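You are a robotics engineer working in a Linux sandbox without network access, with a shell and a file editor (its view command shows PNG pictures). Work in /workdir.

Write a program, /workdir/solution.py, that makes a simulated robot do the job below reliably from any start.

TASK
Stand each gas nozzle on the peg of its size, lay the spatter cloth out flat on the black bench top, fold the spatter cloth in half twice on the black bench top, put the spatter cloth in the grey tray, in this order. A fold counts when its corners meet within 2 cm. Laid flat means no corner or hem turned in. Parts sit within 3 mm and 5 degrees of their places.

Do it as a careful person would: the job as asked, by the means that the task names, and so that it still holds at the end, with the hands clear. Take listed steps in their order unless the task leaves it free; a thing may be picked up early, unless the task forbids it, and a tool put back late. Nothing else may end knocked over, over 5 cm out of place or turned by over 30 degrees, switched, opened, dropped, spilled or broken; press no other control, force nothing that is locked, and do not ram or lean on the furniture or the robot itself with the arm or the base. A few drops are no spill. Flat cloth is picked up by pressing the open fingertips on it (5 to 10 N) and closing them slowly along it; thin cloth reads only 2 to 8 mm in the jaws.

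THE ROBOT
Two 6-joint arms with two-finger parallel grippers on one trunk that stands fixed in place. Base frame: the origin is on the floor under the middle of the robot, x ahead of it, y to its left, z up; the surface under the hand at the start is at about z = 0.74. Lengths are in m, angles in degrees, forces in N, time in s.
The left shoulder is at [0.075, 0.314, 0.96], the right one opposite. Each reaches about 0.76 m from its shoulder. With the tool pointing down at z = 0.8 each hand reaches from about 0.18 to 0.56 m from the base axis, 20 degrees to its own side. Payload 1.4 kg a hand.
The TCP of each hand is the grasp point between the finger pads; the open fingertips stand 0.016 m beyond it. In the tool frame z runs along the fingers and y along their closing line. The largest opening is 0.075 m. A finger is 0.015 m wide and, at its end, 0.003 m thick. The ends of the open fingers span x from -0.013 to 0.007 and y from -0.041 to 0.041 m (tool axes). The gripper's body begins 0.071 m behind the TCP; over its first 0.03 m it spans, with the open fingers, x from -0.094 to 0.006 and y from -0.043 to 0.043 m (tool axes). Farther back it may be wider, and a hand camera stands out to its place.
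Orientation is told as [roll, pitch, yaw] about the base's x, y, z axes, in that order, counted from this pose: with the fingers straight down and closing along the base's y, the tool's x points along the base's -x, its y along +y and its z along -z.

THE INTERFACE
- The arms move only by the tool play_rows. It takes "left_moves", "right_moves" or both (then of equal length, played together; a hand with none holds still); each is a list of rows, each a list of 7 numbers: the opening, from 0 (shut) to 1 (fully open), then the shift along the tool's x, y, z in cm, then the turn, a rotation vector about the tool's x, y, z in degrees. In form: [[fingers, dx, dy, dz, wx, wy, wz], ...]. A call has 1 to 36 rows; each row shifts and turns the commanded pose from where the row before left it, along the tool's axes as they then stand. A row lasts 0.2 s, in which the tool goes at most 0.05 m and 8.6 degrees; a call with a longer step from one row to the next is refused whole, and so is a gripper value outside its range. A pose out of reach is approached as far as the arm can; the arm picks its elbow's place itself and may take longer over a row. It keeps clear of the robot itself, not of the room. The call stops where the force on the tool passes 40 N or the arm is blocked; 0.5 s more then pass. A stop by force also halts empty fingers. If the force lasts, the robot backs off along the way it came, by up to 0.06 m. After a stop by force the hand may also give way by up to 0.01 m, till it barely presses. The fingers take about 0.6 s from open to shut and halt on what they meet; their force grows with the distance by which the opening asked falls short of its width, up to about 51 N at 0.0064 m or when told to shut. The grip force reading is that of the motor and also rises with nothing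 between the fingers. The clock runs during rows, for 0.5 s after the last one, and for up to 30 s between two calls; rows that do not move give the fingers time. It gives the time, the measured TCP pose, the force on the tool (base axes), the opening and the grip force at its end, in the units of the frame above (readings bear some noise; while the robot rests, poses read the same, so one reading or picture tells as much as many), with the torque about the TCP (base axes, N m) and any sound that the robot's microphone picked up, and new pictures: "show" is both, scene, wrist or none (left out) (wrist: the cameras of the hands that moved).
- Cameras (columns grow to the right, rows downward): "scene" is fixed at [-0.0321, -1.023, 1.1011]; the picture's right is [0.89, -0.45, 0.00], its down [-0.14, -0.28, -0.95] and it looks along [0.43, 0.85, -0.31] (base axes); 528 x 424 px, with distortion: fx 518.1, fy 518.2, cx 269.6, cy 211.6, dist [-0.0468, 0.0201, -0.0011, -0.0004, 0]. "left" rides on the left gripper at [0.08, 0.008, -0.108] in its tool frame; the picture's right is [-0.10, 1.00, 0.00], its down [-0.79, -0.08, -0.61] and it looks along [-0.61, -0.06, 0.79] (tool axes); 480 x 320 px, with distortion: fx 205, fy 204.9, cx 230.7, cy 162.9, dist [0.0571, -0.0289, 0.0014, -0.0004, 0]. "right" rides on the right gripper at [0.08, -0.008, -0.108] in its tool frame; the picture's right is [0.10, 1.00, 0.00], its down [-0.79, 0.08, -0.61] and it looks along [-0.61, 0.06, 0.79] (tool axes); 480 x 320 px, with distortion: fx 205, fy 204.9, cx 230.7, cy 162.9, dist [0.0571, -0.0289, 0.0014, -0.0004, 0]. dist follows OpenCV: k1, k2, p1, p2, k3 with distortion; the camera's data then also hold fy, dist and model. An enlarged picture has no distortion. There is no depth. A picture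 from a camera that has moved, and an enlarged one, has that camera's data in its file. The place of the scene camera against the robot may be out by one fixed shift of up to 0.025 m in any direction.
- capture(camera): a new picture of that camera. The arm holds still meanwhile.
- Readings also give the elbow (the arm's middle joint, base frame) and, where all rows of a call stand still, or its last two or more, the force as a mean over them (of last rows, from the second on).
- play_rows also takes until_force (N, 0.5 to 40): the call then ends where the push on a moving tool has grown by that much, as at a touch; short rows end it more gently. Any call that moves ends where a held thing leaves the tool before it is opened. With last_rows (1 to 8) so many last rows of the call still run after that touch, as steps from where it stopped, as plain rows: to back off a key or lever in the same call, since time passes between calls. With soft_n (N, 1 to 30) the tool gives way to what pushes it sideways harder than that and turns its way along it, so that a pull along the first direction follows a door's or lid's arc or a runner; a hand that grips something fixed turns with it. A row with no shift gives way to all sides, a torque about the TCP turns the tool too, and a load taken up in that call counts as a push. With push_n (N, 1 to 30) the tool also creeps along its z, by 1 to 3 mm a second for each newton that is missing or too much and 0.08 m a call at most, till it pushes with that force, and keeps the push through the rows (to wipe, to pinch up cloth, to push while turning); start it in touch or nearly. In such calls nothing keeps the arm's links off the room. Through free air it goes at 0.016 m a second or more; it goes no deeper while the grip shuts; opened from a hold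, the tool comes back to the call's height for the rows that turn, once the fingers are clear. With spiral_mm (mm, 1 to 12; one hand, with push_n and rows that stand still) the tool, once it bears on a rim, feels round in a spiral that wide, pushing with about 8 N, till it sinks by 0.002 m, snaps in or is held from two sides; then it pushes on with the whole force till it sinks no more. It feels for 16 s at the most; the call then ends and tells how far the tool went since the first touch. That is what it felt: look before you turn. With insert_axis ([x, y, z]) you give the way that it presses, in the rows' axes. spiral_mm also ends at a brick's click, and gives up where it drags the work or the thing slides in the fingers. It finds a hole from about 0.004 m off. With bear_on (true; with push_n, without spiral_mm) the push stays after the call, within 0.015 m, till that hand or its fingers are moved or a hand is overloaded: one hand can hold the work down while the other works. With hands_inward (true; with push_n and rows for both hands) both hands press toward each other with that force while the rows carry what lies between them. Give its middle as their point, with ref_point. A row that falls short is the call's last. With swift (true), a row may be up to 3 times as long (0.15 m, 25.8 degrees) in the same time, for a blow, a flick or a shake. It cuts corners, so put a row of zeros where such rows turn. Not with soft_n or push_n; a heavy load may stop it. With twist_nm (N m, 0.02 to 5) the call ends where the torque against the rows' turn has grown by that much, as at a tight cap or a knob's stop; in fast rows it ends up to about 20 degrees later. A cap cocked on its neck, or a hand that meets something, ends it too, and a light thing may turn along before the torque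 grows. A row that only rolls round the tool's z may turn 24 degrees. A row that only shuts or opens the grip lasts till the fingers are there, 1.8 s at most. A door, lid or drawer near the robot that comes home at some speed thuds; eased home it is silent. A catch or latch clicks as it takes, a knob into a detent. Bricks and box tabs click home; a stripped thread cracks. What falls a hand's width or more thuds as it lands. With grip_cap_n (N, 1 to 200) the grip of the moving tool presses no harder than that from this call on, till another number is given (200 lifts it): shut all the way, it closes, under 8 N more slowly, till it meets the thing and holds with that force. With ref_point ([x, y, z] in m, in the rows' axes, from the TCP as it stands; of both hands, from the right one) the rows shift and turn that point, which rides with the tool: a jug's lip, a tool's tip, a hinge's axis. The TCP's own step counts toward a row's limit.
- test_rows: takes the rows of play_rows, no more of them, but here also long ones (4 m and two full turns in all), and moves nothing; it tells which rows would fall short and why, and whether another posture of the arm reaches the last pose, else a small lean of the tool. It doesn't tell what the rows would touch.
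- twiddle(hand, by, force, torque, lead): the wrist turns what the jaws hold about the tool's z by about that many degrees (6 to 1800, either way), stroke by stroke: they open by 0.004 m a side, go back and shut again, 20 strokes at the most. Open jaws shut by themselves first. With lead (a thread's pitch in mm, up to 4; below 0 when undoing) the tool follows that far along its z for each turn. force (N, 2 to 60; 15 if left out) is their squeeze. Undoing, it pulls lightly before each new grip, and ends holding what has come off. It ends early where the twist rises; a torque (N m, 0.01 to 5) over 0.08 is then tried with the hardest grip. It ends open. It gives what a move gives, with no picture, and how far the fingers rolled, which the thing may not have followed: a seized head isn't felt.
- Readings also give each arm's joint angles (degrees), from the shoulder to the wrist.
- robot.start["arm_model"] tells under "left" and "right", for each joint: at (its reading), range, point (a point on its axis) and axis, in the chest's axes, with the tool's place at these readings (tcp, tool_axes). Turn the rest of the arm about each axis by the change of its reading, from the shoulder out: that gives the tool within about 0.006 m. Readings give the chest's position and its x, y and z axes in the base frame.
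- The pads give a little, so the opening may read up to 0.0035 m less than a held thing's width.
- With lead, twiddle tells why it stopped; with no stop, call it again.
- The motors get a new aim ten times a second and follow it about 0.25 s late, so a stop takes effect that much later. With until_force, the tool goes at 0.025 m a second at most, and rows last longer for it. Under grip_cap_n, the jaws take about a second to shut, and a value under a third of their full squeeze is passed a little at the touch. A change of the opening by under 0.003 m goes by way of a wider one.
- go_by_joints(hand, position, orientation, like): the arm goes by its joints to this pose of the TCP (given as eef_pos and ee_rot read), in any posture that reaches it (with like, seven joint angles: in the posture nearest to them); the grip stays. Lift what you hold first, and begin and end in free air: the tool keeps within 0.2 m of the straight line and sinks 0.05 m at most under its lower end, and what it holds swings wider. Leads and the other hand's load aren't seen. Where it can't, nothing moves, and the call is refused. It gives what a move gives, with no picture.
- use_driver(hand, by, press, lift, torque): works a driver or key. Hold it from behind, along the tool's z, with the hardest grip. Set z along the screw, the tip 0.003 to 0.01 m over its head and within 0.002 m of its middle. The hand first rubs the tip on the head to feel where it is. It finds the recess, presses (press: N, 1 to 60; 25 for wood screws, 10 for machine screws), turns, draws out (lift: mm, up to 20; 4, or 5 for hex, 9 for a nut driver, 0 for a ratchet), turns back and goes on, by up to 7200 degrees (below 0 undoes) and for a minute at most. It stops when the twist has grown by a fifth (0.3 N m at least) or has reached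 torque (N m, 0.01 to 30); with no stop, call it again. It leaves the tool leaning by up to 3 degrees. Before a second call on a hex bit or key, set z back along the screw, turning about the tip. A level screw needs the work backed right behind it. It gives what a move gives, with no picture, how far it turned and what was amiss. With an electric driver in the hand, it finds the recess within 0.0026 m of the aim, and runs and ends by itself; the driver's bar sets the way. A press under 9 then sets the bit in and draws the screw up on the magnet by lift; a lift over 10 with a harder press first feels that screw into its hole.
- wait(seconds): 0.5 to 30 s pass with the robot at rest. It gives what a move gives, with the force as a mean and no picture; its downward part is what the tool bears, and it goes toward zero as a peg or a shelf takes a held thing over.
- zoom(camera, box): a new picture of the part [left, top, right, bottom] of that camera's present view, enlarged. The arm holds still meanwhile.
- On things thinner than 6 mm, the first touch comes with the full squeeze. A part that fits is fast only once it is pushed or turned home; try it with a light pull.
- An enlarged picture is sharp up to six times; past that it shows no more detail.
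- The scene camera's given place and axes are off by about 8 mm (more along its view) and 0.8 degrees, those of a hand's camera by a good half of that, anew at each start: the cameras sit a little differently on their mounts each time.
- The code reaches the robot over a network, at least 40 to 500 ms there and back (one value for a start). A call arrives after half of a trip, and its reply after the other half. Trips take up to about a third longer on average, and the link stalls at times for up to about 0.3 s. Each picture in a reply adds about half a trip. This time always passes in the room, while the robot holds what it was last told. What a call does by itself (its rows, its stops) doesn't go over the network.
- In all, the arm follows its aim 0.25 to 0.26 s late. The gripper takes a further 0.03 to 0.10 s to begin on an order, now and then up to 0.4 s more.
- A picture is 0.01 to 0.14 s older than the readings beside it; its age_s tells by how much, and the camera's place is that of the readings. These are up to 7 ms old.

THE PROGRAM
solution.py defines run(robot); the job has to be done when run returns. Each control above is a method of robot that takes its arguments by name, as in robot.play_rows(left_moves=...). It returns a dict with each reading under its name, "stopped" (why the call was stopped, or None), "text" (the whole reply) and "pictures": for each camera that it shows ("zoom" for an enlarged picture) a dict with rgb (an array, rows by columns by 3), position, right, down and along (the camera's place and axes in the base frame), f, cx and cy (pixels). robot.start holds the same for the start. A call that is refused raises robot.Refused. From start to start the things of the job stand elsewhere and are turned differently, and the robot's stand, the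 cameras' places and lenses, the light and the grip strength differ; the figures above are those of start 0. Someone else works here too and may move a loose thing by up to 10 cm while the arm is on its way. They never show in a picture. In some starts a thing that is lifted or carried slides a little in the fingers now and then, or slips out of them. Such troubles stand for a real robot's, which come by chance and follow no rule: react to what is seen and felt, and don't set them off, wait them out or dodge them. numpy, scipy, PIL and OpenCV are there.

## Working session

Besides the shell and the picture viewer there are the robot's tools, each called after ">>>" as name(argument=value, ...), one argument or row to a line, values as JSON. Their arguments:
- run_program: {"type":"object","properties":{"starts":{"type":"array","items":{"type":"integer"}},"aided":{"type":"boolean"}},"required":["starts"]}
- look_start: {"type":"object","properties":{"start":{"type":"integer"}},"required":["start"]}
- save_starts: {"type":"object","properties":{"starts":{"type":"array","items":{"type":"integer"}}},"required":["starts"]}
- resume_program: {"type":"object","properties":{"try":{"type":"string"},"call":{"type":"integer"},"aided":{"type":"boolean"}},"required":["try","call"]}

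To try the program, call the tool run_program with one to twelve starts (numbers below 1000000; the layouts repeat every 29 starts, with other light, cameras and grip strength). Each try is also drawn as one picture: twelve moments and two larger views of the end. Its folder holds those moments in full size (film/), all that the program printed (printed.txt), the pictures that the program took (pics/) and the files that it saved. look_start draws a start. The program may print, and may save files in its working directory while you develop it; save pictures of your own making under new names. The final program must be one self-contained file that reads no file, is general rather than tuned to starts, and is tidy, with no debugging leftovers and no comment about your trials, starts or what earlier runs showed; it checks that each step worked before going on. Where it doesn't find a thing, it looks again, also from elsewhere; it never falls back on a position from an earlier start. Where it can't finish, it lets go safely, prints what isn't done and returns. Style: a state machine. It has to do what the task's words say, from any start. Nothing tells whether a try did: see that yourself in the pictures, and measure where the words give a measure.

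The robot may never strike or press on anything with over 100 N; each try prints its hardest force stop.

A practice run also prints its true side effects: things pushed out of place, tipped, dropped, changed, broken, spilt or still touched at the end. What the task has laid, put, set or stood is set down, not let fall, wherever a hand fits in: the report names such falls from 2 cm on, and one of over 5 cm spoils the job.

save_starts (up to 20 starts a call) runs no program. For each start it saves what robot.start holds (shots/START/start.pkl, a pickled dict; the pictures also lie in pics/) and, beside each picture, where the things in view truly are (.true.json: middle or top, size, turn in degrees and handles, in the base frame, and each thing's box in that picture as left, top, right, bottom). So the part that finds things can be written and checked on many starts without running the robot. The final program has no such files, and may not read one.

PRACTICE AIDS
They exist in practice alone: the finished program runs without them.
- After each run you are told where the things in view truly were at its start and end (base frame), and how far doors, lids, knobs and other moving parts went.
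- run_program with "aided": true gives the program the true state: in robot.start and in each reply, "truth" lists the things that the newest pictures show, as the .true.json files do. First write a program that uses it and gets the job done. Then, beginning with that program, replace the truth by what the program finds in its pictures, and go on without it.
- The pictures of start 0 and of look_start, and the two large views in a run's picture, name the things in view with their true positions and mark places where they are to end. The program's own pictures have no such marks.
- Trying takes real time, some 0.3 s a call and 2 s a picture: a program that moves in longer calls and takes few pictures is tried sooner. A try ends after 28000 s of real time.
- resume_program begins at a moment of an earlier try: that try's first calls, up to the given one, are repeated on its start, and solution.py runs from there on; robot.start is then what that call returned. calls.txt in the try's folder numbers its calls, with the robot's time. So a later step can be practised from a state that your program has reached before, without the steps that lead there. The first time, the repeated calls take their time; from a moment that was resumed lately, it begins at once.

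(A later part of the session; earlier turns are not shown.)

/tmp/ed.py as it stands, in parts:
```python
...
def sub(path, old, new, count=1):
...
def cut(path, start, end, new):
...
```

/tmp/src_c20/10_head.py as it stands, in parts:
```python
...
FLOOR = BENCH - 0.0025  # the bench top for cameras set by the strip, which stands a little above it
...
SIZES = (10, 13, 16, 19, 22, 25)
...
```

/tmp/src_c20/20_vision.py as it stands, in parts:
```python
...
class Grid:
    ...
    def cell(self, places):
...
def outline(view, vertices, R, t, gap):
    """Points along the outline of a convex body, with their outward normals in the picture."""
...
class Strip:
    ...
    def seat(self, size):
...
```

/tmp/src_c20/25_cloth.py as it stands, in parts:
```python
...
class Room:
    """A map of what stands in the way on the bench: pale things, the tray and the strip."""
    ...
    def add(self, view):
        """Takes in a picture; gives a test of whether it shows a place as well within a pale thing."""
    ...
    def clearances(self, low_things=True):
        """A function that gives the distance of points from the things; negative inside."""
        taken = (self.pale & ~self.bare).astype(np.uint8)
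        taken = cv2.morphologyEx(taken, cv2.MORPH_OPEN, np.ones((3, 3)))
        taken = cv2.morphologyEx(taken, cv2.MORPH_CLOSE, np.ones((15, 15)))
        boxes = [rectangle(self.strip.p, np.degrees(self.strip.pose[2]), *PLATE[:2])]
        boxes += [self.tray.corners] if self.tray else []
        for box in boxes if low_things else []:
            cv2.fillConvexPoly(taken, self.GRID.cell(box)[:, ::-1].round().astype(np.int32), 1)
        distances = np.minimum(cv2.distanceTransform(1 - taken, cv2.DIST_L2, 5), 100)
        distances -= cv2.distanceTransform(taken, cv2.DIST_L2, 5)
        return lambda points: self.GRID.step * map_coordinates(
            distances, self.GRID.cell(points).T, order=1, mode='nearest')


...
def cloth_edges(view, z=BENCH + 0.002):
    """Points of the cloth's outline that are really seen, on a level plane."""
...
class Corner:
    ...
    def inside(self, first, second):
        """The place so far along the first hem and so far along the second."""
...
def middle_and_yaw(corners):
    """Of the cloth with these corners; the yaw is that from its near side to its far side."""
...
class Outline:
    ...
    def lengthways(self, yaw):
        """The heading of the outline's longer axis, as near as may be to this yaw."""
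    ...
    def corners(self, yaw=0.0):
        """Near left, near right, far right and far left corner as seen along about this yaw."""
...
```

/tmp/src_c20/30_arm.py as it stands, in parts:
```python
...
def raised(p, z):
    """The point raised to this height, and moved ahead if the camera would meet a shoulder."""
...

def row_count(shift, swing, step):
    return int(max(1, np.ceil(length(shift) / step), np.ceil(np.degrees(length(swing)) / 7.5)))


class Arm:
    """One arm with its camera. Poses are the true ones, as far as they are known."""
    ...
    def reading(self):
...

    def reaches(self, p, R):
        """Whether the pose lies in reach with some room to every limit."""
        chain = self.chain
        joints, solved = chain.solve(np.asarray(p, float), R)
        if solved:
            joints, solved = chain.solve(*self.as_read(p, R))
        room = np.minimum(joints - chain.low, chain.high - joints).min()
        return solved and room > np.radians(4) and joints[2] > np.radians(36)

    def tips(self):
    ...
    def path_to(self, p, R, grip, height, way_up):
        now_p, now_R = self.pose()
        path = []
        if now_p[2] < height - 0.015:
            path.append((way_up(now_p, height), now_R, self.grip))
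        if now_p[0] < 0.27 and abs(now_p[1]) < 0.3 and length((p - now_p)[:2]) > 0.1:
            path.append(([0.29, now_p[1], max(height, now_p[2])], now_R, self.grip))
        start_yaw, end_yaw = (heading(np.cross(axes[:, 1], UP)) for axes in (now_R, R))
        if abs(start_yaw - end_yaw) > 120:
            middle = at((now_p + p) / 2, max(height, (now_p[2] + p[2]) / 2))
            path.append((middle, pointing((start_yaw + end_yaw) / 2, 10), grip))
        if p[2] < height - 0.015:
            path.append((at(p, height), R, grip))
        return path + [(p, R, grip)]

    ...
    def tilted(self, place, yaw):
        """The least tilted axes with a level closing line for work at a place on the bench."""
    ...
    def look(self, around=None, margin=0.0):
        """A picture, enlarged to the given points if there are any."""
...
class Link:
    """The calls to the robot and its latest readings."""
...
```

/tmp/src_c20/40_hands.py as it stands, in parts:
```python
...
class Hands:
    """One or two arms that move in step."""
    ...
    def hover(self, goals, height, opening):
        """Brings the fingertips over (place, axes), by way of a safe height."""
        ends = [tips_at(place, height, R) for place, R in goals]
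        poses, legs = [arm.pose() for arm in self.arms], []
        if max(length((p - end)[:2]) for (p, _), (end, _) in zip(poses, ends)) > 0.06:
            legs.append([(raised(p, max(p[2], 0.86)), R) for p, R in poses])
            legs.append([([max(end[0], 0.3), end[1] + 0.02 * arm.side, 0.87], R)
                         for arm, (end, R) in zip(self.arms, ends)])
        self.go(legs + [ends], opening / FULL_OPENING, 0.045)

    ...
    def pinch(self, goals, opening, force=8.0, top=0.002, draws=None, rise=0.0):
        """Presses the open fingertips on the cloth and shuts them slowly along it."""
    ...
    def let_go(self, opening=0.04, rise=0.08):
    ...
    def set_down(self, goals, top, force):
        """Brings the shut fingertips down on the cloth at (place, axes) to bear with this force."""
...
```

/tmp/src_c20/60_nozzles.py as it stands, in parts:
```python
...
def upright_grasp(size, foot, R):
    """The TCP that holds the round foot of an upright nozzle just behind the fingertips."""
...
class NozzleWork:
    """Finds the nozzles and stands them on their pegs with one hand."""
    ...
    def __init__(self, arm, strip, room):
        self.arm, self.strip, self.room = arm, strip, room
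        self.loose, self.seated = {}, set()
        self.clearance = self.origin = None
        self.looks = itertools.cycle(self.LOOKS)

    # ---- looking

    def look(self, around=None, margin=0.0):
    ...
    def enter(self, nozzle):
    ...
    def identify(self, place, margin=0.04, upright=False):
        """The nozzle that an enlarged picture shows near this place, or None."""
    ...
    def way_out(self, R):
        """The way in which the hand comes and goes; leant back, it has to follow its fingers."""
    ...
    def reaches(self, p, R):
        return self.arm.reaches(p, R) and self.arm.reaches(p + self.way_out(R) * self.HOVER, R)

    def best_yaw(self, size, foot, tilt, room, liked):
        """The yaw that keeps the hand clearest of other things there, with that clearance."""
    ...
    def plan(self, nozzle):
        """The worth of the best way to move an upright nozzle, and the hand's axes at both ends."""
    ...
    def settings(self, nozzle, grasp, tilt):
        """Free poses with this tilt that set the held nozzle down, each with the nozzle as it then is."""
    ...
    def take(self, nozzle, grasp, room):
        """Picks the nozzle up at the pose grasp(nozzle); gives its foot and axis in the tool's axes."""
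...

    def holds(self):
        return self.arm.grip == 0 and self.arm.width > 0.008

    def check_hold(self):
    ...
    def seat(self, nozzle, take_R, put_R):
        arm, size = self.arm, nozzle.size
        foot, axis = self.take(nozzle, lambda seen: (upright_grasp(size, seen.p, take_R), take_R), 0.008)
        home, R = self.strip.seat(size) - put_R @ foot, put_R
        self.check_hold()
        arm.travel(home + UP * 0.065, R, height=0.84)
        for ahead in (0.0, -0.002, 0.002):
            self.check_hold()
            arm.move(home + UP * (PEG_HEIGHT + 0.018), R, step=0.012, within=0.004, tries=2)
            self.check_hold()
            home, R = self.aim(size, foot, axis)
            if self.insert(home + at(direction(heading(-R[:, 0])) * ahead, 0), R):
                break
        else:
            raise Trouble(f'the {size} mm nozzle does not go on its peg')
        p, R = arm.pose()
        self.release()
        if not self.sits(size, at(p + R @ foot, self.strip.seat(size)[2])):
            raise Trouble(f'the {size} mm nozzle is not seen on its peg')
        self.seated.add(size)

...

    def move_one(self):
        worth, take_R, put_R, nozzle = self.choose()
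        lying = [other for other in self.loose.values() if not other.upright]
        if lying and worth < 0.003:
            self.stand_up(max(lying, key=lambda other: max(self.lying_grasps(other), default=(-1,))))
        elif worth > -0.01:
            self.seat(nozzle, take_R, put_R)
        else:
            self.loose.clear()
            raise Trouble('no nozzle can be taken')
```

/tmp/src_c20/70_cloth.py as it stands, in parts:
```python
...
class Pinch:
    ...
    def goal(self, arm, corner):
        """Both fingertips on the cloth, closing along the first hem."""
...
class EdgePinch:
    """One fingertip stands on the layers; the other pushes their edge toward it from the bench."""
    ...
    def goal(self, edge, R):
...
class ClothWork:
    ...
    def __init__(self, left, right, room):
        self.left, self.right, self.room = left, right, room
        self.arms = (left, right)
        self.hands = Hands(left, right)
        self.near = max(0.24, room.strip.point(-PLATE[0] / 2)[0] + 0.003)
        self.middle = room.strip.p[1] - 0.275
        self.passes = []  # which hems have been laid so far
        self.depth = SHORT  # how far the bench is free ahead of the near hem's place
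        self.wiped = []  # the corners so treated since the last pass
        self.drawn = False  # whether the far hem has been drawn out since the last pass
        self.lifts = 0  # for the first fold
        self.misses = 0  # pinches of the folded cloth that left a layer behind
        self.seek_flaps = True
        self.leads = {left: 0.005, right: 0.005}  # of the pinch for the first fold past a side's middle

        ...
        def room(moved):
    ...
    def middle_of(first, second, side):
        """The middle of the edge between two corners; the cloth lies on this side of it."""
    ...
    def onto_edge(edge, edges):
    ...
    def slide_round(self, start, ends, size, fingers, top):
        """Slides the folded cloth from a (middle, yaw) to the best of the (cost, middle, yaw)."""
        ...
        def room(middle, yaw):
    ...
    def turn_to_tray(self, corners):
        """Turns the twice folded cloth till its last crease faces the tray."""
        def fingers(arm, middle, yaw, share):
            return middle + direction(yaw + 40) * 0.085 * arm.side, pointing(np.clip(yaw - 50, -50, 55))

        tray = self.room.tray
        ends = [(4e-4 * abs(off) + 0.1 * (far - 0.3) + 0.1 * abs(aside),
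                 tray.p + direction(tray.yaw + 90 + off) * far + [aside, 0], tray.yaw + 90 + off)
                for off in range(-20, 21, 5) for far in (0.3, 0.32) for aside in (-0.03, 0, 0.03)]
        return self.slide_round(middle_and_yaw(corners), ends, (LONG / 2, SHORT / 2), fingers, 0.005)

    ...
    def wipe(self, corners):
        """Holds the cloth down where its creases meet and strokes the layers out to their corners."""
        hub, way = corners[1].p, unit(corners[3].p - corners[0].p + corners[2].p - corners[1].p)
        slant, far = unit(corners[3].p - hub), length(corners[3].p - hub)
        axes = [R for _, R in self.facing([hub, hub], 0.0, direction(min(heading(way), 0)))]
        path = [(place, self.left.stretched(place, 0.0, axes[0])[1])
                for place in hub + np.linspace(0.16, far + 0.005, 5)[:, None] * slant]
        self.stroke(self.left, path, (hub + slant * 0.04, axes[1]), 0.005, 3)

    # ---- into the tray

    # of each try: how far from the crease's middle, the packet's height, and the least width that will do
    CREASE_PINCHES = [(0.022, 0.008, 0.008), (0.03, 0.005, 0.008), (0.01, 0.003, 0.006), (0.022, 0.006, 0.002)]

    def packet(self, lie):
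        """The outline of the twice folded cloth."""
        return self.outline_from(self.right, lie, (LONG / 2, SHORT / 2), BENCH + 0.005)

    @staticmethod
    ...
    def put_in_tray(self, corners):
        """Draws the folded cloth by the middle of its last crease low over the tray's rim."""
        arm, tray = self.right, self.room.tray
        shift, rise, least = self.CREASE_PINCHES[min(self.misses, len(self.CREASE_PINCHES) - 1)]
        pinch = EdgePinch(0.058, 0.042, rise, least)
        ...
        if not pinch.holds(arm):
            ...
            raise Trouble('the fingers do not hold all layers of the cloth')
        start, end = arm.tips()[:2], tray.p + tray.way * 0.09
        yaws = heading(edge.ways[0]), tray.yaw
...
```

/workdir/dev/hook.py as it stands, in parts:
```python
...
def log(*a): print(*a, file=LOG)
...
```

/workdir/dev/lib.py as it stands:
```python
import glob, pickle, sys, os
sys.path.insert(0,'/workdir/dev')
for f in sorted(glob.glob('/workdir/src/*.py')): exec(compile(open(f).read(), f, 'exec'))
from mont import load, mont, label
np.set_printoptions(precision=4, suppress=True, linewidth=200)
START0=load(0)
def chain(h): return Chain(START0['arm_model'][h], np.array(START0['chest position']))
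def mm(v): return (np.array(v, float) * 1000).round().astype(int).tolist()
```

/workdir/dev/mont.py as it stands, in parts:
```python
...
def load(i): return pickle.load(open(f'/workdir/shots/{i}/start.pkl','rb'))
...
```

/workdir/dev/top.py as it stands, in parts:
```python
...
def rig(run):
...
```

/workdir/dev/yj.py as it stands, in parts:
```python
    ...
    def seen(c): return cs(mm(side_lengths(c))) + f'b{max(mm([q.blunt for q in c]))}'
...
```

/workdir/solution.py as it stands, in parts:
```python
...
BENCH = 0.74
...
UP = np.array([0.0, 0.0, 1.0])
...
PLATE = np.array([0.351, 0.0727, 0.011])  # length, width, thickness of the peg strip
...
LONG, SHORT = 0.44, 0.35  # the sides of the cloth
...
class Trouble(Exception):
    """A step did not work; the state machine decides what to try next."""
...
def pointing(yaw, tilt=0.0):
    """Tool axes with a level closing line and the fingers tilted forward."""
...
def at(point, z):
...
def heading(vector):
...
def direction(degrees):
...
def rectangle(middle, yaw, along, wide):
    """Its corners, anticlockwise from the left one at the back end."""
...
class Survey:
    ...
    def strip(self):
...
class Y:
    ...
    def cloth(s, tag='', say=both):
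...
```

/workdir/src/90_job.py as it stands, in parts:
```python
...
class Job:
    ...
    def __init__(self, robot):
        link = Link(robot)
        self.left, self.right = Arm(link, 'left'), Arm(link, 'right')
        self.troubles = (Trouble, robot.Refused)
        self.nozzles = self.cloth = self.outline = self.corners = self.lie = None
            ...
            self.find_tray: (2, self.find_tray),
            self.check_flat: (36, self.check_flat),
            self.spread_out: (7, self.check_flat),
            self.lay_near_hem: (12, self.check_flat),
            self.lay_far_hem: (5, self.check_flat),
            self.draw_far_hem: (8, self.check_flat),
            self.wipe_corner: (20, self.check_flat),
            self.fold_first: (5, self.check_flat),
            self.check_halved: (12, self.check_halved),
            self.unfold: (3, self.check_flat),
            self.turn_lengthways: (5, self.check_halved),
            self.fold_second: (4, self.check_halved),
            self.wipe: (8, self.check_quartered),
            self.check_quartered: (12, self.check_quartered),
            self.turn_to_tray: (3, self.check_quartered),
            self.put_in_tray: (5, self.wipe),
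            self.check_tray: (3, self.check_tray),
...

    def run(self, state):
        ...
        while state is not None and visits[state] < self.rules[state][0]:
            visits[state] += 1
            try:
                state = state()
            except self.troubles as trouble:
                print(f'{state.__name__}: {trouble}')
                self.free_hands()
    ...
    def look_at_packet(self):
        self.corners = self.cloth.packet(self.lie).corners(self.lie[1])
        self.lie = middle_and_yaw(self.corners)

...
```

```bash
cd /workdir; cat > /tmp/e20.py <<'E'
exec(open('/tmp/ed.py').read())
# 1 strip
sub('src/25_cloth.py', """        taken = (self.pale & ~self.bare).astype(np.uint8)
        taken = cv2.morphologyEx(taken, cv2.MORPH_OPEN, np.ones((3, 3)))
        taken = cv2.morphologyEx(taken, cv2.MORPH_CLOSE, np.ones((15, 15)))
        boxes = [rectangle(self.strip.p, np.degrees(self.strip.pose[2]), *PLATE[:2])]
        boxes += [self.tray.corners] if self.tray else []
        for box in boxes if low_things else []:
            cv2.fillConvexPoly(taken, self.GRID.cell(box)[:, ::-1].round().astype(np.int32), 1)
""", """        def strip(margin):
            return rectangle(self.strip.p, np.degrees(self.strip.pose[2]), *(PLATE[:2] + 2 * margin))

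        def fill(box, value):
            cv2.fillConvexPoly(taken, self.GRID.cell(box)[:, ::-1].round().astype(np.int32), value)

        taken = (self.pale & ~self.bare).astype(np.uint8)
        fill(strip(0.015), 0)
        taken = cv2.morphologyEx(taken, cv2.MORPH_OPEN, np.ones((3, 3)))
        taken = cv2.morphologyEx(taken, cv2.MORPH_CLOSE, np.ones((15, 15)))
        if low_things:
            fill(strip(0.0), 1)
        if low_things and self.tray:
            fill(self.tray.corners, 1)
""")
# 2 fetch
sub('src/60_nozzles.py', """    def move_one(self):
""", """    def fetching(self):
        \"\"\"An upright nozzle, the hand's axes to take it and a pose that stands it nearer.\"\"\"
        upright = [nozzle for nozzle in self.loose.values() if nozzle.upright]
        for tilt, nozzle in itertools.product((0, 20, 35, 41, 46, 50, 54, 58, 62), upright):
            gap, yaw = self.best_yaw(nozzle.size, nozzle.p, tilt, 0.008, 0)
            if gap > -0.006:
                R = pointing(yaw, tilt)
                for pose, _ in self.settings(nozzle, (upright_grasp(nozzle.size, nozzle.p, R), R), tilt):
                    return nozzle, R, pose
        self.loose.clear()
        raise Trouble('no nozzle can be taken')

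    def fetch(self, nozzle, take_R, pose):
        foot, _ = self.take_upright(nozzle, take_R)
        self.check_hold()
        self.set_down(*pose)
        self.enter(self.identify(pose[0] + pose[1] @ foot))

    def move_one(self):
""")
sub('src/60_nozzles.py', """        else:
            self.loose.clear()
            raise Trouble('no nozzle can be taken')
""", """        else:
            self.fetch(*self.fetching())
""")
sub('src/60_nozzles.py', """        foot, axis = self.take(nozzle, lambda seen: (upright_grasp(size, seen.p, take_R), take_R), 0.008)
""", """        foot, axis = self.take_upright(nozzle, take_R)
""")
sub('src/60_nozzles.py', """    def holds(self):
""", """    def take_upright(self, nozzle, R):
        return self.take(nozzle, lambda seen: (upright_grasp(nozzle.size, seen.p, R), R), 0.008)

    def holds(self):
""")
# 3 hover
sub('src/30_arm.py', """def row_count(""", """def yaws_of(*axes):
    return [heading(np.cross(R[:, 1], UP)) for R in axes]


def row_count(""")
sub('src/30_arm.py', """        start_yaw, end_yaw = (heading(np.cross(axes[:, 1], UP)) for axes in (now_R, R))
        if abs(start_yaw - end_yaw) > 120:
            middle = at((now_p + p) / 2, max(height, (now_p[2] + p[2]) / 2))
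            path.append((middle, pointing((start_yaw + end_yaw) / 2, 10), grip))
""", """        if np.ptp(yaws_of(now_R, R)) > 120:
            middle = at((now_p + p) / 2, max(height, (now_p[2] + p[2]) / 2))
            path.append((middle, pointing(np.mean(yaws_of(now_R, R)), 10), grip))
""")
sub('src/40_hands.py', """            legs.append([(raised(p, max(p[2], 0.86)), R) for p, R in poses])
            legs.append([([max(end[0], 0.3), end[1] + 0.02 * arm.side, 0.87], R)
                         for arm, (end, R) in zip(self.arms, ends)])
""", """            ups = [(raised(p, max(p[2], 0.86)), R) for p, R in poses]
            overs = [(np.array([max(end[0], 0.3), end[1] + 0.02 * arm.side, 0.87]), R)
                     for arm, (end, R) in zip(self.arms, ends)]
            yaws = [yaws_of(up[1], over[1]) for up, over in zip(ups, overs)]
            halfway = [((up[0] + over[0]) / 2, pointing(np.mean(pair), 10))
                       for up, over, pair in zip(ups, overs, yaws)]
            legs = [ups, halfway, overs] if np.ptp(yaws, axis=1).max() > 120 else [ups, overs]
""")
# 4 tray pinch
cut('src/70_cloth.py', "    # of each try: how far from the crease's middle", "    def packet(self, lie)", """    CREASE = EdgePinch(0.074, 0.058, 0.004, 0.0012)

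""")
cut('src/70_cloth.py', "        arm, tray = self.right, self.room.tray\n        shift, rise", "        start, end = arm.tips()[:2], tray.p", """        arm, tray, pinch = self.right, self.room.tray, self.CREASE
        hands, edge = Hands(arm), self.middle_of(corners[0], corners[1], 1)
        edge.p = edge.inside(0.022, 0)
        if self.room.clearances()([edge.inside(0, -0.02)])[0] < 0.015:
            raise Trouble('the folded cloth lies too near the tray')
        R = arm.tilted(edge.p, heading(edge.ways[0]))
        hands.hover([pinch.goal(edge, R)], 0.075, pinch.opening)
        edges = cloth_edges(self.look(arm, [at(edge.p, BENCH)], 0.07), BENCH + 0.008)
        edge = self.onto_edge(edge, edges)
        hands.pinch([pinch.goal(edge, R)], pinch.opening, 13.0, pinch.top, [edge.ways[1] * 1.15], pinch.rise)
        if not pinch.holds(arm):
            hands.let_go(pinch.opening)
            raise Trouble('the fingers get no hold on the folded cloth')
""")
sub('src/70_cloth.py', "tray.p + tray.way * 0.09", "tray.p + tray.way * 0.075")
sub('src/70_cloth.py', "        self.misses = 0  # pinches of the folded cloth that left a layer behind\n", "")
# 5 turn
sub('src/70_cloth.py', """            return middle + direction(yaw + 40) * 0.085 * arm.side, pointing(np.clip(yaw - 50, -50, 55))

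        tray = self.room.tray
""", """            return middle + direction(yaw + slant) * 0.085 * arm.side, pointing(np.clip(yaw - 50, -50, 55))

        tray, start = self.room.tray, middle_and_yaw(corners)
        slant = np.clip(30 - start[1], 40, 54)  # of the line between the hands against the long sides
""")
sub('src/70_cloth.py', "return self.slide_round(middle_and_yaw(corners), ends, (LONG / 2, SHORT / 2), fingers, 0.005)", "return self.slide_round(start, ends, (LONG / 2, SHORT / 2), fingers, 0.005)")
sub('src/90_job.py', """        self.corners = self.cloth.packet(self.lie).corners(self.lie[1])
""", """        outline = self.cloth.packet(self.lie)
        self.corners = outline.corners(outline.lengthways(35) if self.done == 4 else self.lie[1])
""")
# 6 wipe
sub('src/70_cloth.py', "np.linspace(0.16, far + 0.005, 5)", "np.linspace(0.17, far + 0.005, 5)")
sub('src/70_cloth.py', "(hub + slant * 0.04, axes[1])", "(hub + slant * 0.055, axes[1])")
# limits
for a,b in (("check_flat: (36","check_flat: (15"),("spread_out: (7","spread_out: (4"),("fold_first: (5","fold_first: (4"),("self.unfold: (3","self.unfold: (2"),("self.wipe: (8","self.wipe: (3"),("self.put_in_tray: (5, self.wipe)","self.put_in_tray: (4, self.check_quartered)"),
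            ("lay_near_hem: (12","lay_near_hem: (8"),("wipe_corner: (20","wipe_corner: (8")):
    sub('src/90_job.py', a, b)
sub('src/90_job.py', """            visits[state] += 1
""", """            visits[state] += 1
            print(f'{self.link.reading["time_s"]:.0f} s: {state.__name__}')
""")
sub('src/90_job.py', """        link = Link(robot)
        self.left, self.right = Arm(link, 'left'), Arm(link, 'right')
""", """        self.link = Link(robot)
        self.left, self.right = Arm(self.link, 'left'), Arm(self.link, 'right')
""")
sub('src/90_job.py', "print(f'{state.__name__}: {trouble}')", "print(f'  {trouble}')")
E
python /tmp/e20.py; cat src/[1-9]*.py > solution.py; python dev/lint.py solution.py; awk 'length>110{print FILENAME": "FNR": "length}' src/*.py; cat dev/v31.txt; grep -n "time_s" -r dev/hook.py | head -3; ls runs/095_start38; grep -n "class Nozzle" -A40 src/20_vision.py
```

```text
attr __name__ 2620
src/20_vision.py: 377: 111
src/30_arm.py: 262: 114
src/60_nozzles.py: 81: 111
src/60_nozzles.py: 88: 114
src/60_nozzles.py: 309: 112
src/70_cloth.py: 122: 111
src/70_cloth.py: 252: 114
src/70_cloth.py: 292: 113
src/70_cloth.py: 298: 113
src/70_cloth.py: 320: 113
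src/70_cloth.py: 346: 119
src/70_cloth.py: 651: 111
src/90_job.py: 141: 115
28:            if 'time_s' in r: s.last = r
35:                x = {k: v for k, v in r.items() if not k.startswith(('left_', 'right_', 'chest', 'time_s', 'text', 'truth', 'pictures')) and v and 'joints allow' not in k}
37:            log(f"#{s.n} t={s.last.get('time_s')} {name} {opt}{txt}")
cal.pkl
calls.txt
film
film.png
log.pkl
log.txt
pics
printed.txt
solution.py
335:class Nozzle:
336-    """A nozzle as fitted to a picture: the middle of its foot (p) and its axis."""
337-
338-    def __init__(self, view, size, p, axis, sigma, reaches):
339-        body, bore = nozzle_rings(size)
340-        parts = [(body, view.warmth, 0.02, 2.5, nozzle_height(size) - 0.0035)]
341-        if unit(view.p - p) @ axis > 0.25:
342-            parts.append((bore, -view.light, 0.06, 2.5, 1.0))
343-        axes = upright_to(axis)
344-        middle = UP * nozzle_height(size) / 2
345-        centre = p + axes @ middle
346-
347-        def placing(x):
348-            R = turn(x[3:]) @ axes
349-            return view.R.T @ R, view.R.T @ (centre + x[:3] - R @ middle - view.p)
350-
351-        fit = Fit(view, parts, placing, sigma, reaches)
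352-        self.size, self.axis = size, turn(fit.x[3:]) @ axis
353-        self.centre = centre + fit.x[:3]
354-        self.p = self.centre - self.axis * middle[2]
355-        self.share, self.worth = fit.share, fit.hits * fit.share
356-        self.fits = fit.share > 0.55 and fit.hits > 25
357-        self.upright = self.axis[2] > 0.7
358-
359-
360-class Patch:
361-    """Something of a nozzle's colour in a picture: its convex outline and its place."""
362-
363-    def __init__(self, view, pixels):
364-        self.hull = cv2.convexHull(pixels.astype(np.float32))
365-        self.place = view.on_plane(pixels.mean(0), BENCH + 0.015)[0]
366-        self.whole = bool(((pixels > 1) & (pixels < view.size - 2)).all())
367-
368-
369-def brown_patches(view):
370-    brown = (view.warmth > 0.12) & (view.redness > 0.06) & (view.hidden == 0)
371-    brown = cv2.morphologyEx(brown.astype(np.uint8), cv2.MORPH_OPEN, np.ones((3, 3)))
372-    count, labels = cv2.connectedComponents(brown)
373-    patches = []
374-    for part in (labels == k for k in range(1, count)):
375-        patch = Patch(view, np.argwhere(part)[:, ::-1])
```

```bash
cd /workdir; cat > /tmp/t38.py <<'E'
exec(open('/workdir/dev/top.py').read().split("if __name__")[0])
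P, view, arms, strip = rig('095_start38')
room = Room(strip)
for p in P[:60]:
    if p['cam']=='left' and p['box'] is None: room.add(view(p))
w = NozzleWork(arms['left'], strip, room); w.clearance = room.clearances(low_things=False)
print(strip.p)
T=[t for t in P[-1]['truth'] or []]
for p in P[::-1]:
    for t in p['truth'] or []:
        if 'nozzle' in t.get('name',''): print(t); 
    if p['truth']: break
class N: pass
for size in SIZES:
    n=N(); n.size=size; n.p=np.array([.674,.578,FLOOR]); n.axis=UP; n.upright=True; n.centre=n.p+UP*.015
    w.loose={size:n}; w.seated=set(SIZES)-{size}
    print(size, w.plan(n)[0], end=' ')
    try:
        a,R,pose=w.fetching(); print(np.degrees(np.arccos(-R[2,2])).round(), pose[0].round(3))
    except Trouble as e: print(e)
E
python /tmp/t38.py; cat runs/095_start38/printed.txt | tail -5; grep -n "" runs/095_start57/log.txt | grep -v "play_rows {}$" | awk -F'#' '{print}' | tail -n +1 | grep -n -i -E "find_tray|spread|check_flat|Trouble|stopp|tray" | head -40
```

```text
[0.4725 0.3059 0.74  ]
{'name': 'ten millimetre gas nozzle', 'centre': [0.335, 0.31, 0.77], 'size': [0.017, 0.017, 0.033], 'yaw': -63.0, 'tilt': 0, 'foot_top_z': [0.754, 0.787]}
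{'name': 'thirteen millimetre gas nozzle', 'centre': [0.388, 0.31, 0.772], 'size': [0.02, 0.02, 0.036], 'yaw': 60.0, 'tilt': 0, 'foot_top_z': [0.754, 0.79]}
{'name': 'sixteen millimetre gas nozzle', 'centre': [0.441, 0.31, 0.773], 'size': [0.023, 0.023, 0.038], 'yaw': 120.0, 'tilt': 0, 'foot_top_z': [0.754, 0.792]}
{'name': 'nineteen millimetre gas nozzle', 'centre': [0.494, 0.309, 0.775], 'size': [0.026, 0.026, 0.041], 'yaw': 167.0, 'tilt': 0, 'foot_top_z': [0.754, 0.795]}
{'name': 'twenty-two millimetre gas nozzle', 'centre': [0.674, 0.578, 0.762], 'size': [0.029, 0.029, 0.044], 'yaw': 68.0, 'tilt': 0, 'foot_top_z': [0.74, 0.784]}
{'name': 'twenty-five millimetre gas nozzle', 'centre': [0.6, 0.31, 0.777], 'size': [0.032, 0.032, 0.046], 'yaw': -21.0, 'tilt': 0, 'foot_top_z': [0.754, 0.8]}
{'name': 'nozzle leaflet', 'centre': [0.808, 0.289, 0.873], 'size': [0.42, 0.193, 0.265], 'yaw': -98.0, 'tilt': 0, 'foot_top_z': [0.74, 1.005]}
10 -0.0017045560326689872 no nozzle can be taken
13 -0.0013378795686307644 no nozzle can be taken
16 -0.0027689017858156238 no nozzle can be taken
19 -0.002398461080199784 no nozzle can be taken
22 -0.0017270327337285739 no nozzle can be taken
25 0.0006747960313674426 no nozzle can be taken
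move_nozzle: no nozzle can be taken
move_nozzle: no nozzle can be taken
move_nozzle: no nozzle can be taken
Not done: stand the nozzles on their pegs; lay the cloth flat; fold the cloth once; fold the cloth twice; put the cloth in the tray
real 353
97:97:    raise Trouble(f'the {size} mm nozzle is not as it was seen before')
98:98:<run_path>.Trouble: the 22 mm nozzle is not as it was seen before
269:269:#253 t=241.7 play_rows {'left_moves': 1} | l [0.3927, 0.3083, 0.8113] [2.4, 0.1, -81.2] F[0.1, 1.0, 0.3] w0.0 38.6 {'stopped': 'stopped in row 1 (left hand): the held thing left the tool; the commanded pose is now the measured one', 'stopped in row 1 (left hand)': 'the held thing left the tool; the commanded pose is now the measured one'}
283:283:    raise Trouble('the nozzle has slipped out')
284:284:<run_path>.Trouble: the nozzle has slipped out
504:504:#462 t=494.5 play_rows {'left_moves': 13, 'right_moves': 13} | l [0.3174, 0.178, 0.7592] [-0.6, 0.0, -0.1] F[-0.2, 0.2, 1.3] w0.0041 1.1 | r [0.3436, -0.1358, 0.7604] [3.6, -1.7, 40.4] F[-0.4, 0.4, 1.1] w0.0048 0.4 {'stopped': 'stopped in row 10 (left hand): the held thing left the tool; the commanded pose is now the measured one', 'stopped in row 10 (left hand)': 'the held thing left the tool; the commanded pose is now the measured one'}
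619:619:#561 t=653.0 play_rows {'right_moves': 3} | r [0.3132, -0.1655, 0.7567] [2.0, -0.9, 0.8] F[0.0, -0.3, -0.3] w0.0 38.0 {'stopped': 'stopped in row 3 (right hand): the force on the tool passed its limit at 40 N (the readings are from after the stop); the commanded pose is now the measured one', 'stops so far': '1, the hardest at 40 N', 'stopped in row 3 (right hand)': 'the force on the tool passed its limit at 40 N (the readings are from after the stop); the commanded pose is now the measured one'}
696:696:#627 t=752.2 play_rows {'left_moves': 12, 'right_moves': 12} | l [0.2714, 0.2166, 0.7578] [-3.0, 4.3, -0.6] F[0.1, -0.3, -0.1] w0.0085 0.1 | r [0.2781, -0.1018, 0.7606] [4.2, 3.4, 5.4] F[1.2, 1.2, -0.5] w0.0078 0.1 {'stopped': 'stopped in row 8 (right hand): the held thing left the tool; the commanded pose is now the measured one', 'stops so far': '1, the hardest at 40 N', 'stopped in row 8 (right hand)': 'the held thing left the tool; the commanded pose is now the measured one'}
```

```bash
cd /workdir; cat > /tmp/t38.py <<'E'
exec(open('/workdir/dev/top.py').read().split("if __name__")[0])
P, view, arms, strip = rig('095_start38')
room = Room(strip)
for p in P[8:]:
    if p['cam']=='left' and p['box'] is None and p['state']['left_eef_pos'][2]>.85: room.add(view(p))
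w = NozzleWork(arms['left'], strip, room); w.clearance = room.clearances(low_things=False)
class N: pass
size=22
n=N(); n.size=size; n.p=np.array([.674,.578,FLOOR]); n.axis=UP; n.upright=True; n.centre=n.p+UP*.015
w.loose={size:n}; w.seated=set(SIZES)-{size}
print('clear', w.clearance([n.p]), w.plan(n)[0])
for tilt in (35,41,46,49,52,55,58,62):
    g,yaw=w.best_yaw(size,n.p,tilt,.008,0); R=pointing(yaw,tilt)
    print(tilt, round(g,4), round(yaw), np.round(w.best_yaw(size,strip.seat(size),tilt,.005,0),4), len(list(w.settings(n,(upright_grasp(size,n.p,R),R),tilt))))
E
python /tmp/t38.py; grep -n "Trouble" runs/095_start38/log.txt | head; sed -n 470,520p runs/095_start57/log.txt | cut -c1-260
```

```text
clear [0.1256] -0.0017270327337285739
35 -inf 24 [  0.0077 -19.3808] 57
41 -inf 24 [  0.0089 -79.3808] 56
46 -inf 24 [ 0.0096 80.6192] 48
49 0.0007 14 [  0.0096 -79.3808] 0
52 -0.0064 4 [  0.0051 -69.3808] 0
55 -0.0137 4 [-0.0018  0.6192] 0
58 -0.021 4 [-0.0074  0.6192] 0
62 -0.0305 4 [-0.0169  0.6192] 0
255:    raise Trouble('no nozzle can be taken')
256:<run_path>.Trouble: no nozzle can be taken
270:    raise Trouble('no nozzle can be taken')
271:<run_path>.Trouble: no nozzle can be taken
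285:    raise Trouble('no nozzle can be taken')
286:<run_path>.Trouble: no nozzle can be taken
300:    raise Trouble('no nozzle can be taken')
301:<run_path>.Trouble: no nozzle can be taken
315:    raise Trouble('no nozzle can be taken')
316:<run_path>.Trouble: no nozzle can be taken
#433 t=446.6 play_rows {'right_moves': 12} | r [0.3811, -0.1522, 0.757] [-0.1, -1.7, 21.8] F[-1.0, -0.4, 9.3] w0.0024 6.9
#434 t=447.8 play_rows {'right_moves': 3} | r [0.3807, -0.1512, 0.7582] [-0.1, -1.7, 21.9] F[0.5, 0.0, 2.7] w0.002 5.0
#434 pinch [('r', 2.0)]
   tips off [[0, 0, -1]]
#435 t=449.6 play_rows {'right_moves': 6} | r [0.3736, -0.1575, 0.8425] [-0.8, 0.1, 21.8] F[-0.3, -1.0, -2.5] w0.0014 50.0
#436 t=450.8 play_rows {'left_moves': 3, 'right_moves': 3} | l [0.3921, 0.183, 0.8589] [-0.4, -1.0, -3.0] F[1.0, -2.1, -0.1] w0.002 49.8 | r [0.3468, -0.1131, 0.8638] [3.7, -1.9, 0.9] F[-0.2, -0.1, -2.3] w0.0014 50.4
#437 t=456.2 play_rows {'left_moves': 22, 'right_moves': 22} | l [0.6287, 0.1886, 1.0735] [2.9, -56.6, -4.5] F[-4.5, 1.8, -2.0] w0.002 49.8 | r [0.6255, -0.1124, 1.0759] [3.7, -55.6, 0.6] F[0.7, 1.3, -0.6] w0.0014 49.7
#438 t=461.1 play_rows {'left_moves': 21, 'right_moves': 21} | l [0.353, 0.1864, 0.7948] [-0.2, -1.1, -1.5] F[1.5, -1.7, 0.6] w0.002 49.8 | r [0.3134, -0.1107, 0.7894] [4.6, 5.7, -0.4] F[1.3, 1.6, 1.0] w0.0014 49.9
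#439 t=462.6 play_rows {'left_moves': 4, 'right_moves': 4} | l [0.3631, 0.1796, 0.7676] [0.3, -0.6, -2.4] F[-2.2, -0.5, 0.9] w0.002 50.0 | r [0.3137, -0.1104, 0.7686] [1.8, -0.8, 1.1] F[1.6, 0.7, 0.9] w0.0014 49.7
#440 t=464.6 play_rows {'left_moves': 5, 'right_moves': 5} | l [0.3629, 0.1831, 0.7657] [1.4, -0.6, -2.6] F[-0.7, 0.3, 0.5] w0.0449 0.0 | r [0.3119, -0.1146, 0.7672] [0.7, -1.0, 1.1] F[0.7, -0.8, -0.8] w0.0445 0.0
#441 t=466.2 play_rows {'left_moves': 5, 'right_moves': 5} | l [0.3601, 0.185, 0.8297] [1.9, 0.8, -2.5] F[-0.9, -0.7, -1.0] w0.0449 0.0 | r [0.3095, -0.1157, 0.8346] [0.5, -0.6, 1.1] F[0.3, -0.5, -1.2] w0.0445 0.0
#442 t=469.2 play_rows {'right_moves': 12} | r [0.3791, -0.2459, 1.0159] [2.8, 0.5, -78.6] F[-1.4, 0.4, -0.9] w0.0 38.8
#443 t=469.2 capture {'camera': 'right'}
#444 t=471.8 play_rows {'right_moves': 8} | r [0.2365, -0.481, 0.9673] [0.6, -2.6, -24.8] F[0.0, 1.4, -1.1] w0.0745 0.0
#445 t=473.4 play_rows {'left_moves': 5} | l [0.2947, 0.073, 0.99] [0.4, -1.5, -3.0] F[-0.3, 0.0, -1.1] w0.0 32.1
#446 t=473.4 capture {'camera': 'left'}
#447 t=475.2 play_rows {'left_moves': 4} | l [0.2655, 0.0724, 0.9987] [-16.7, -12.4, 14.1] F[1.6, -0.3, 1.7] w0.0 31.6
#448 t=475.2 capture {'camera': 'left'}
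#449 t=475.2 capture {'camera': 'scene'}
#449 flat sides [384, 282, 413, 250] c0 [352, 209, 9] 0.82 48
   corners [[352, 209, 749], [359, -175, 741], [641, -164, 745], [599, 247, 741]]
#449 s L[-56,-68,-27,-100] s[391,290,413,296]b67 4.1 2.0
#450 t=478.6 play_rows {'left_moves': 10, 'right_moves': 10} | l [0.3328, 0.1742, 0.8388] [-0.7, -2.1, 3.6] F[0.1, 0.3, 1.0] w0.0445 0.0 | r [0.3754, -0.1354, 0.8366] [3.2, -1.9, 7.0] F[-1.5, -0.6, -0.2] w0.0456 0.1
#451 t=478.6 zoom {'camera': 'left', 'box': [132, 0, 410, 185]}
#452 t=478.6 zoom {'camera': 'right', 'box': [60, 4, 329, 183]}
#453 t=480.5 play_rows {'left_moves': 5, 'right_moves': 5} | l [0.3195, 0.181, 0.7982] [0.7, -0.5, 0.3] F[-0.1, -0.9, 0.5] w0.0445 0.1 | r [0.3434, -0.1358, 0.7988] [0.4, -1.6, 39.5] F[-0.4, -0.4, -0.4] w0.0456 0.1
#454 t=481.6 play_rows {'left_moves': 2, 'right_moves': 2} | l [0.319, 0.1814, 0.7694] [0.5, -0.9, -0.3] F[-0.8, 0.7, 1.0] w0.0445 0.1 | r [0.3476, -0.1341, 0.7756] [-0.1, -2.8, 40.2] F[0.5, -0.6, 0.0] w0.0456 0.0
#455 t=482.4 play_rows {'left_moves': 1, 'right_moves': 1} | l [0.3194, 0.1813, 0.7687] [0.4, -1.1, -0.2] F[0.7, -0.7, 0.7] w0.0445 0.1 | r [0.3448, -0.1366, 0.7717] [-0.4, -2.6, 40.5] F[0.2, 0.1, 0.6] w0.0456 0.0
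#456 t=485.4 play_rows {'left_moves': 12, 'right_moves': 12} | l [0.3207, 0.1817, 0.7572] [0.6, -0.9, -0.1] F[-0.6, 0.2, 6.7] w0.0445 0.1 | r [0.3442, -0.1385, 0.7589] [0.0, -1.6, 40.7] F[0.3, 0.3, 7.9] w0.0452 0.1
#457 t=486.6 play_rows {'left_moves': 3, 'right_moves': 3} | l [0.3207, 0.1817, 0.7572] [0.6, -0.9, -0.1] F[0.4, 0.3, 7.0] w0.0445 0.1 | r [0.3443, -0.1386, 0.7588] [0.6, -1.5, 40.6] F[0.2, 0.2, 7.0] w0.0452 0.1
#458 t=487.8 play_rows {'left_moves': 3, 'right_moves': 3} | l [0.3207, 0.1817, 0.7572] [0.6, -0.9, -0.1] F[-1.1, 0.6, 6.7] w0.0445 0.0 | r [0.3441, -0.1385, 0.7586] [1.0, -1.5, 40.6] F[-0.3, -1.3, 7.5] w0.0452 0.0
#459 t=489.0 play_rows {'left_moves': 3, 'right_moves': 3} | l [0.3207, 0.1817, 0.7572] [0.6, -0.9, -0.1] F[-0.7, 0.9, 7.3] w0.0445 0.1 | r [0.3439, -0.1384, 0.7584] [1.7, -1.6, 40.5] F[-0.2, -1.7, 6.8] w0.0452 0.0
#460 t=490.3 play_rows {'left_moves': 3, 'right_moves': 3} | l [0.3207, 0.1817, 0.7572] [0.6, -0.9, -0.1] F[-1.1, 0.3, 7.3] w0.0445 0.1 | r [0.344, -0.1385, 0.7584] [1.9, -1.7, 40.5] F[0.3, -1.4, 6.3] w0.0452 0.0
#461 t=491.5 play_rows {'left_moves': 3, 'right_moves': 3} | l [0.3207, 0.1817, 0.7572] [0.6, -0.9, -0.1] F[-0.7, 0.5, 7.8] w0.0445 0.2 | r [0.3444, -0.1389, 0.7583] [2.6, -1.5, 40.4] F[-0.9, -0.2, 6.7] w0.0452 0.0
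#462 t=494.5 play_rows {'left_moves': 13, 'right_moves': 13} | l [0.3174, 0.178, 0.7592] [-0.6, 0.0, -0.1] F[-0.2, 0.2, 1.3] w0.0041 1.1 | r [0.3436, -0.1358, 0.7604] [3.6, -1.7, 40.4] F[-0.4, 0.4, 1.1] w0.0048 0.4 {'stopped': 'stopped in row 10 (left hand): t
#463 t=496.0 play_rows {'left_moves': 4, 'right_moves': 4} | l [0.3182, 0.178, 0.7575] [-0.6, -0.3, -0.1] F[-0.1, -0.6, 6.4] w0.0041 1.3 | r [0.3439, -0.135, 0.7578] [3.6, -1.9, 40.4] F[-0.5, -0.7, 7.1] w0.0051 0.0
#464 t=497.8 play_rows {'left_moves': 4, 'right_moves': 4} | l [0.3181, 0.1779, 0.7575] [-0.6, -0.3, -0.2] F[0.9, 0.2, 7.7] w0.0024 50.0 | r [0.344, -0.1349, 0.7579] [3.6, -1.9, 40.4] F[-1.1, -0.1, 7.8] w0.0017 50.0
#465 t=499.0 play_rows {'left_moves': 3, 'right_moves': 3} | l [0.3178, 0.1776, 0.7586] [-0.7, -0.1, -0.2] F[1.0, -0.7, 2.1] w0.0024 50.4 | r [0.3443, -0.1354, 0.7596] [3.6, -1.8, 40.4] F[-0.1, 0.8, 1.1] w0.0017 49.2
#465 pinch [('l', 2.4), ('r', 1.7)]
   tips off [[-3, -3, 1], [-2, 2, 0]]
#466 t=500.9 play_rows {'left_moves': 6, 'right_moves': 6} | l [0.3366, 0.2287, 0.8632] [0.8, -0.4, -2.0] F[1.2, -0.9, -1.7] w0.0024 49.8 | r [0.3397, -0.0915, 0.8663] [2.5, -0.4, 1.0] F[-1.6, -0.9, -0.2] w0.0014 49.3
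#467 t=502.3 play_rows {'left_moves': 4, 'right_moves': 4} | l [0.3024, 0.2322, 0.7985] [0.5, -2.5, -2.8] F[1.9, 0.1, 0.4] w0.0024 50.1 | r [0.3026, -0.0834, 0.8006] [3.9, -2.0, 1.1] F[0.1, -0.6, -0.2] w0.0014 49.7
#468 t=503.8 play_rows {'left_moves': 4, 'right_moves': 4} | l [0.3065, 0.2256, 0.7654] [0.7, -0.5, -3.0] F[-1.0, 1.0, 1.5] w0.0024 50.0 | r [0.3098, -0.0773, 0.7663] [2.6, -0.8, 0.7] F[-0.7, -0.9, 0.3] w0.0014 50.2
#469 t=510.4 play_rows {'left_moves': 5, 'right_moves': 5} | l [0.3085, 0.2248, 0.7646] [0.8, -0.3, -3.1] F[0.5, -0.1, -0.1] w0.0456 0.0 | r [0.3109, -0.0766, 0.7658] [2.7, -0.9, 0.8] F[-0.3, 0.0, 0.9] w0.0456 0.1
#470 t=512.0 play_rows {'left_moves': 5, 'right_moves': 5} | l [0.306, 0.2258, 0.8303] [0.9, 0.4, -3.1] F[0.5, 0.8, -1.3] w0.0456 0.1 | r [0.3071, -0.0801, 0.8281] [2.0, 0.0, 0.8] F[0.1, 0.4, -1.1] w0.0456 0.1
#471 t=512.0 zoom {'camera': 'left', 'box': [112, 0, 399, 191]}
#472 t=512.0 zoom {'camera': 'right', 'box': [68, 2, 346, 187]}
#473 t=513.6 play_rows {'left_moves': 1, 'right_moves': 1} | l [0.2993, 0.2269, 0.82] [0.9, -1.0, -3.2] F[0.9, 0.7, -0.1] w0.0 27.4 | r [0.3062, -0.0876, 0.8233] [3.0, -1.4, 0.6] F[0.6, 1.8, 0.2] w0.0 34.3
#474 t=515.0 play_rows {'left_moves': 4, 'right_moves': 4} | l [0.3026, 0.2269, 0.7723] [0.6, -2.1, -2.7] F[0.5, 0.2, 1.9] w0.0 26.8 | r [0.3089, -0.0869, 0.7778] [3.5, -2.2, 1.0] F[-0.4, 0.0, 0.6] w0.0 33.7
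#475 t=515.8 play_rows {'left_moves': 1, 'right_moves': 1} | l [0.2992, 0.2282, 0.7711] [0.2, -1.5, -2.5] F[-0.5, -0.2, 1.4] w0.0 26.6 | r [0.3064, -0.0889, 0.7724] [3.1, -1.2, 1.0] F[-1.6, 0.2, 0.8] w0.0 34.0
#476 t=517.8 play_rows {'left_moves': 7, 'right_moves': 7} | l [0.2965, 0.2284, 0.7586] [0.4, -1.0, -2.6] F[-0.6, 0.9, 4.4] w0.0 27.0 | r [0.305, -0.0916, 0.7604] [2.7, -0.8, 1.1] F[-0.2, 0.3, 2.9] w0.0 33.9
```

```bash
cd /workdir; cat > /tmp/e21.py <<'E'
exec(open('/tmp/ed.py').read())
cut('src/60_nozzles.py', "    def fetching(self):", "    def move_one(self):", "")
sub('src/60_nozzles.py', """            self.fetch(*self.fetching())
""", """            self.loose.clear()
            self.elbow = max(self.elbow - 8, 20)
            raise Trouble('no nozzle can be taken')
""")
sub('src/60_nozzles.py', """    def take_upright(self, nozzle, R):
        return self.take(nozzle, lambda seen: (upright_grasp(nozzle.size, seen.p, R), R), 0.008)

""", "")
sub('src/60_nozzles.py', """        foot, axis = self.take_upright(nozzle, take_R)
""", """        foot, axis = self.take(nozzle, lambda seen: (upright_grasp(size, seen.p, take_R), take_R), 0.008)
""")
sub('src/60_nozzles.py', """        return self.arm.reaches(p, R) and self.arm.reaches(p + self.way_out(R) * self.HOVER, R)
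""", """        return all(self.arm.reaches(p + self.way_out(R) * out, R, self.elbow) for out in (0.0, self.HOVER))
""")
sub('src/60_nozzles.py', """        self.looks = itertools.cycle(self.LOOKS)

""", """        self.looks = itertools.cycle(self.LOOKS)
        self.elbow = 32  # the least bend of the arm; it is stretched more where nothing else will do

""")
sub('src/30_arm.py', "    def reaches(self, p, R):", "    def reaches(self, p, R, elbow=36):")
sub('src/30_arm.py', "joints[2] > np.radians(36)", "joints[2] > np.radians(elbow)")
sub('src/60_nozzles.py', "self.elbow = 32 ", "self.elbow = 36 ")
E
python /tmp/e21.py; cat >> /tmp/t38.py <<'E'
for e in (36,28,20):
  for d in (0,.008,.016):
    w.elbow=e; n.p=np.array([.674+d,.578,FLOOR]); g,R,R2=w.plan(n); print(e,d,round(g,4),R is not None and np.degrees(np.arccos(-R[2,2])).round())
E
python /tmp/t38.py | tail -9; grep -n "cloth corners\|corners \[\|flat sides\| tray\|pinch \[" runs/095_start57/log.txt | head -30; python - <<'E'
import pickle,numpy as np
P=pickle.load(open('/workdir/runs/095_start57/log.pkl','rb'))
last=None
for p in P:
    for t in p['truth'] or []:
        if 'tray' in t['name']:
            c=(tuple(np.round(t['centre'][:2],2)),t['yaw'])
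            if c!=last: print(p['n'],c); last=c
E
```

```text
36 0 -0.0017 49.0
36 0.008 -inf False
36 0.016 -inf False
28 0 -0.0017 49.0
28 0.008 -0.0017 49.0
28 0.016 -inf False
20 0 0.0071 46.0
20 0.008 -0.0017 49.0
20 0.016 -inf False
443:#409 flat sides [219, 138, 416, 320] c0 [466, -20, 4] 0.52 27
444:   corners [[466, -20, 744], [397, -228, 745], [397, -90, 742], [623, 258, 764]]
454:#418 pinch [('l', 4.1)]
472:#434 pinch [('r', 2.0)]
489:#449 flat sides [384, 282, 413, 250] c0 [352, 209, 9] 0.82 48
490:   corners [[352, 209, 749], [359, -175, 741], [641, -164, 745], [599, 247, 741]]
508:#465 pinch [('l', 2.4), ('r', 1.7)]
529:#484 flat sides [379, 272, 415, 339] c0 [240, 275, 9] 0.9 43
530:   corners [[240, 275, 749], [319, -95, 768], [586, -142, 753], [579, 273, 741]]
549:#501 flat sides [378, 272, 415, 342] c0 [240, 275, 9] 0.91 43
550:   corners [[240, 275, 749], [319, -94, 768], [586, -142, 753], [582, 273, 741]]
573:#522 flat sides [406, 331, 406, 347] c0 [224, 245, 9] 0.91 55
574:   corners [[224, 245, 749], [245, -160, 737], [570, -133, 794], [570, 270, 741]]
592:#538 pinch [('l', 2.4), ('r', 2.0)]
604:#548 flat sides [400, 314, 407, 344] c0 [271, 259, 1] 0.92 42
605:   corners [[271, 259, 741], [301, -140, 741], [615, -128, 745], [614, 279, 761]]
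628:#569 flat sides [399, 314, 399, 353] c0 [258, 240, 1] 0.9 41
629:   corners [[258, 240, 741], [289, -158, 741], [601, -126, 752], [609, 273, 743]]
649:#587 flat sides [408, 315, 394, 352] c0 [259, 241, 1] 0.91 47
650:   corners [[259, 241, 741], [296, -165, 741], [608, -121, 747], [610, 273, 743]]
663:#598 pinch [('l', 2.4), ('r', 2.4)]
686:#619 flat sides [434, 331, 401, 347] c0 [257, 283, 3] 0.96 43
687:   corners [[257, 283, 743], [270, -151, 741], [600, -128, 753], [604, 273, 748]]
700:#630 pinch [('l', 2.4), ('r', 2.4)]
714:#642 flat sides [395, 318, 405, 340] c0 [274, 262, 1] 0.92 44
715:   corners [[274, 262, 741], [302, -132, 741], [620, -126, 757], [613, 279, 762]]Traceback (most recent call last):
  File "<stdin>", line 7, in <module>
KeyError: 'centre'
```

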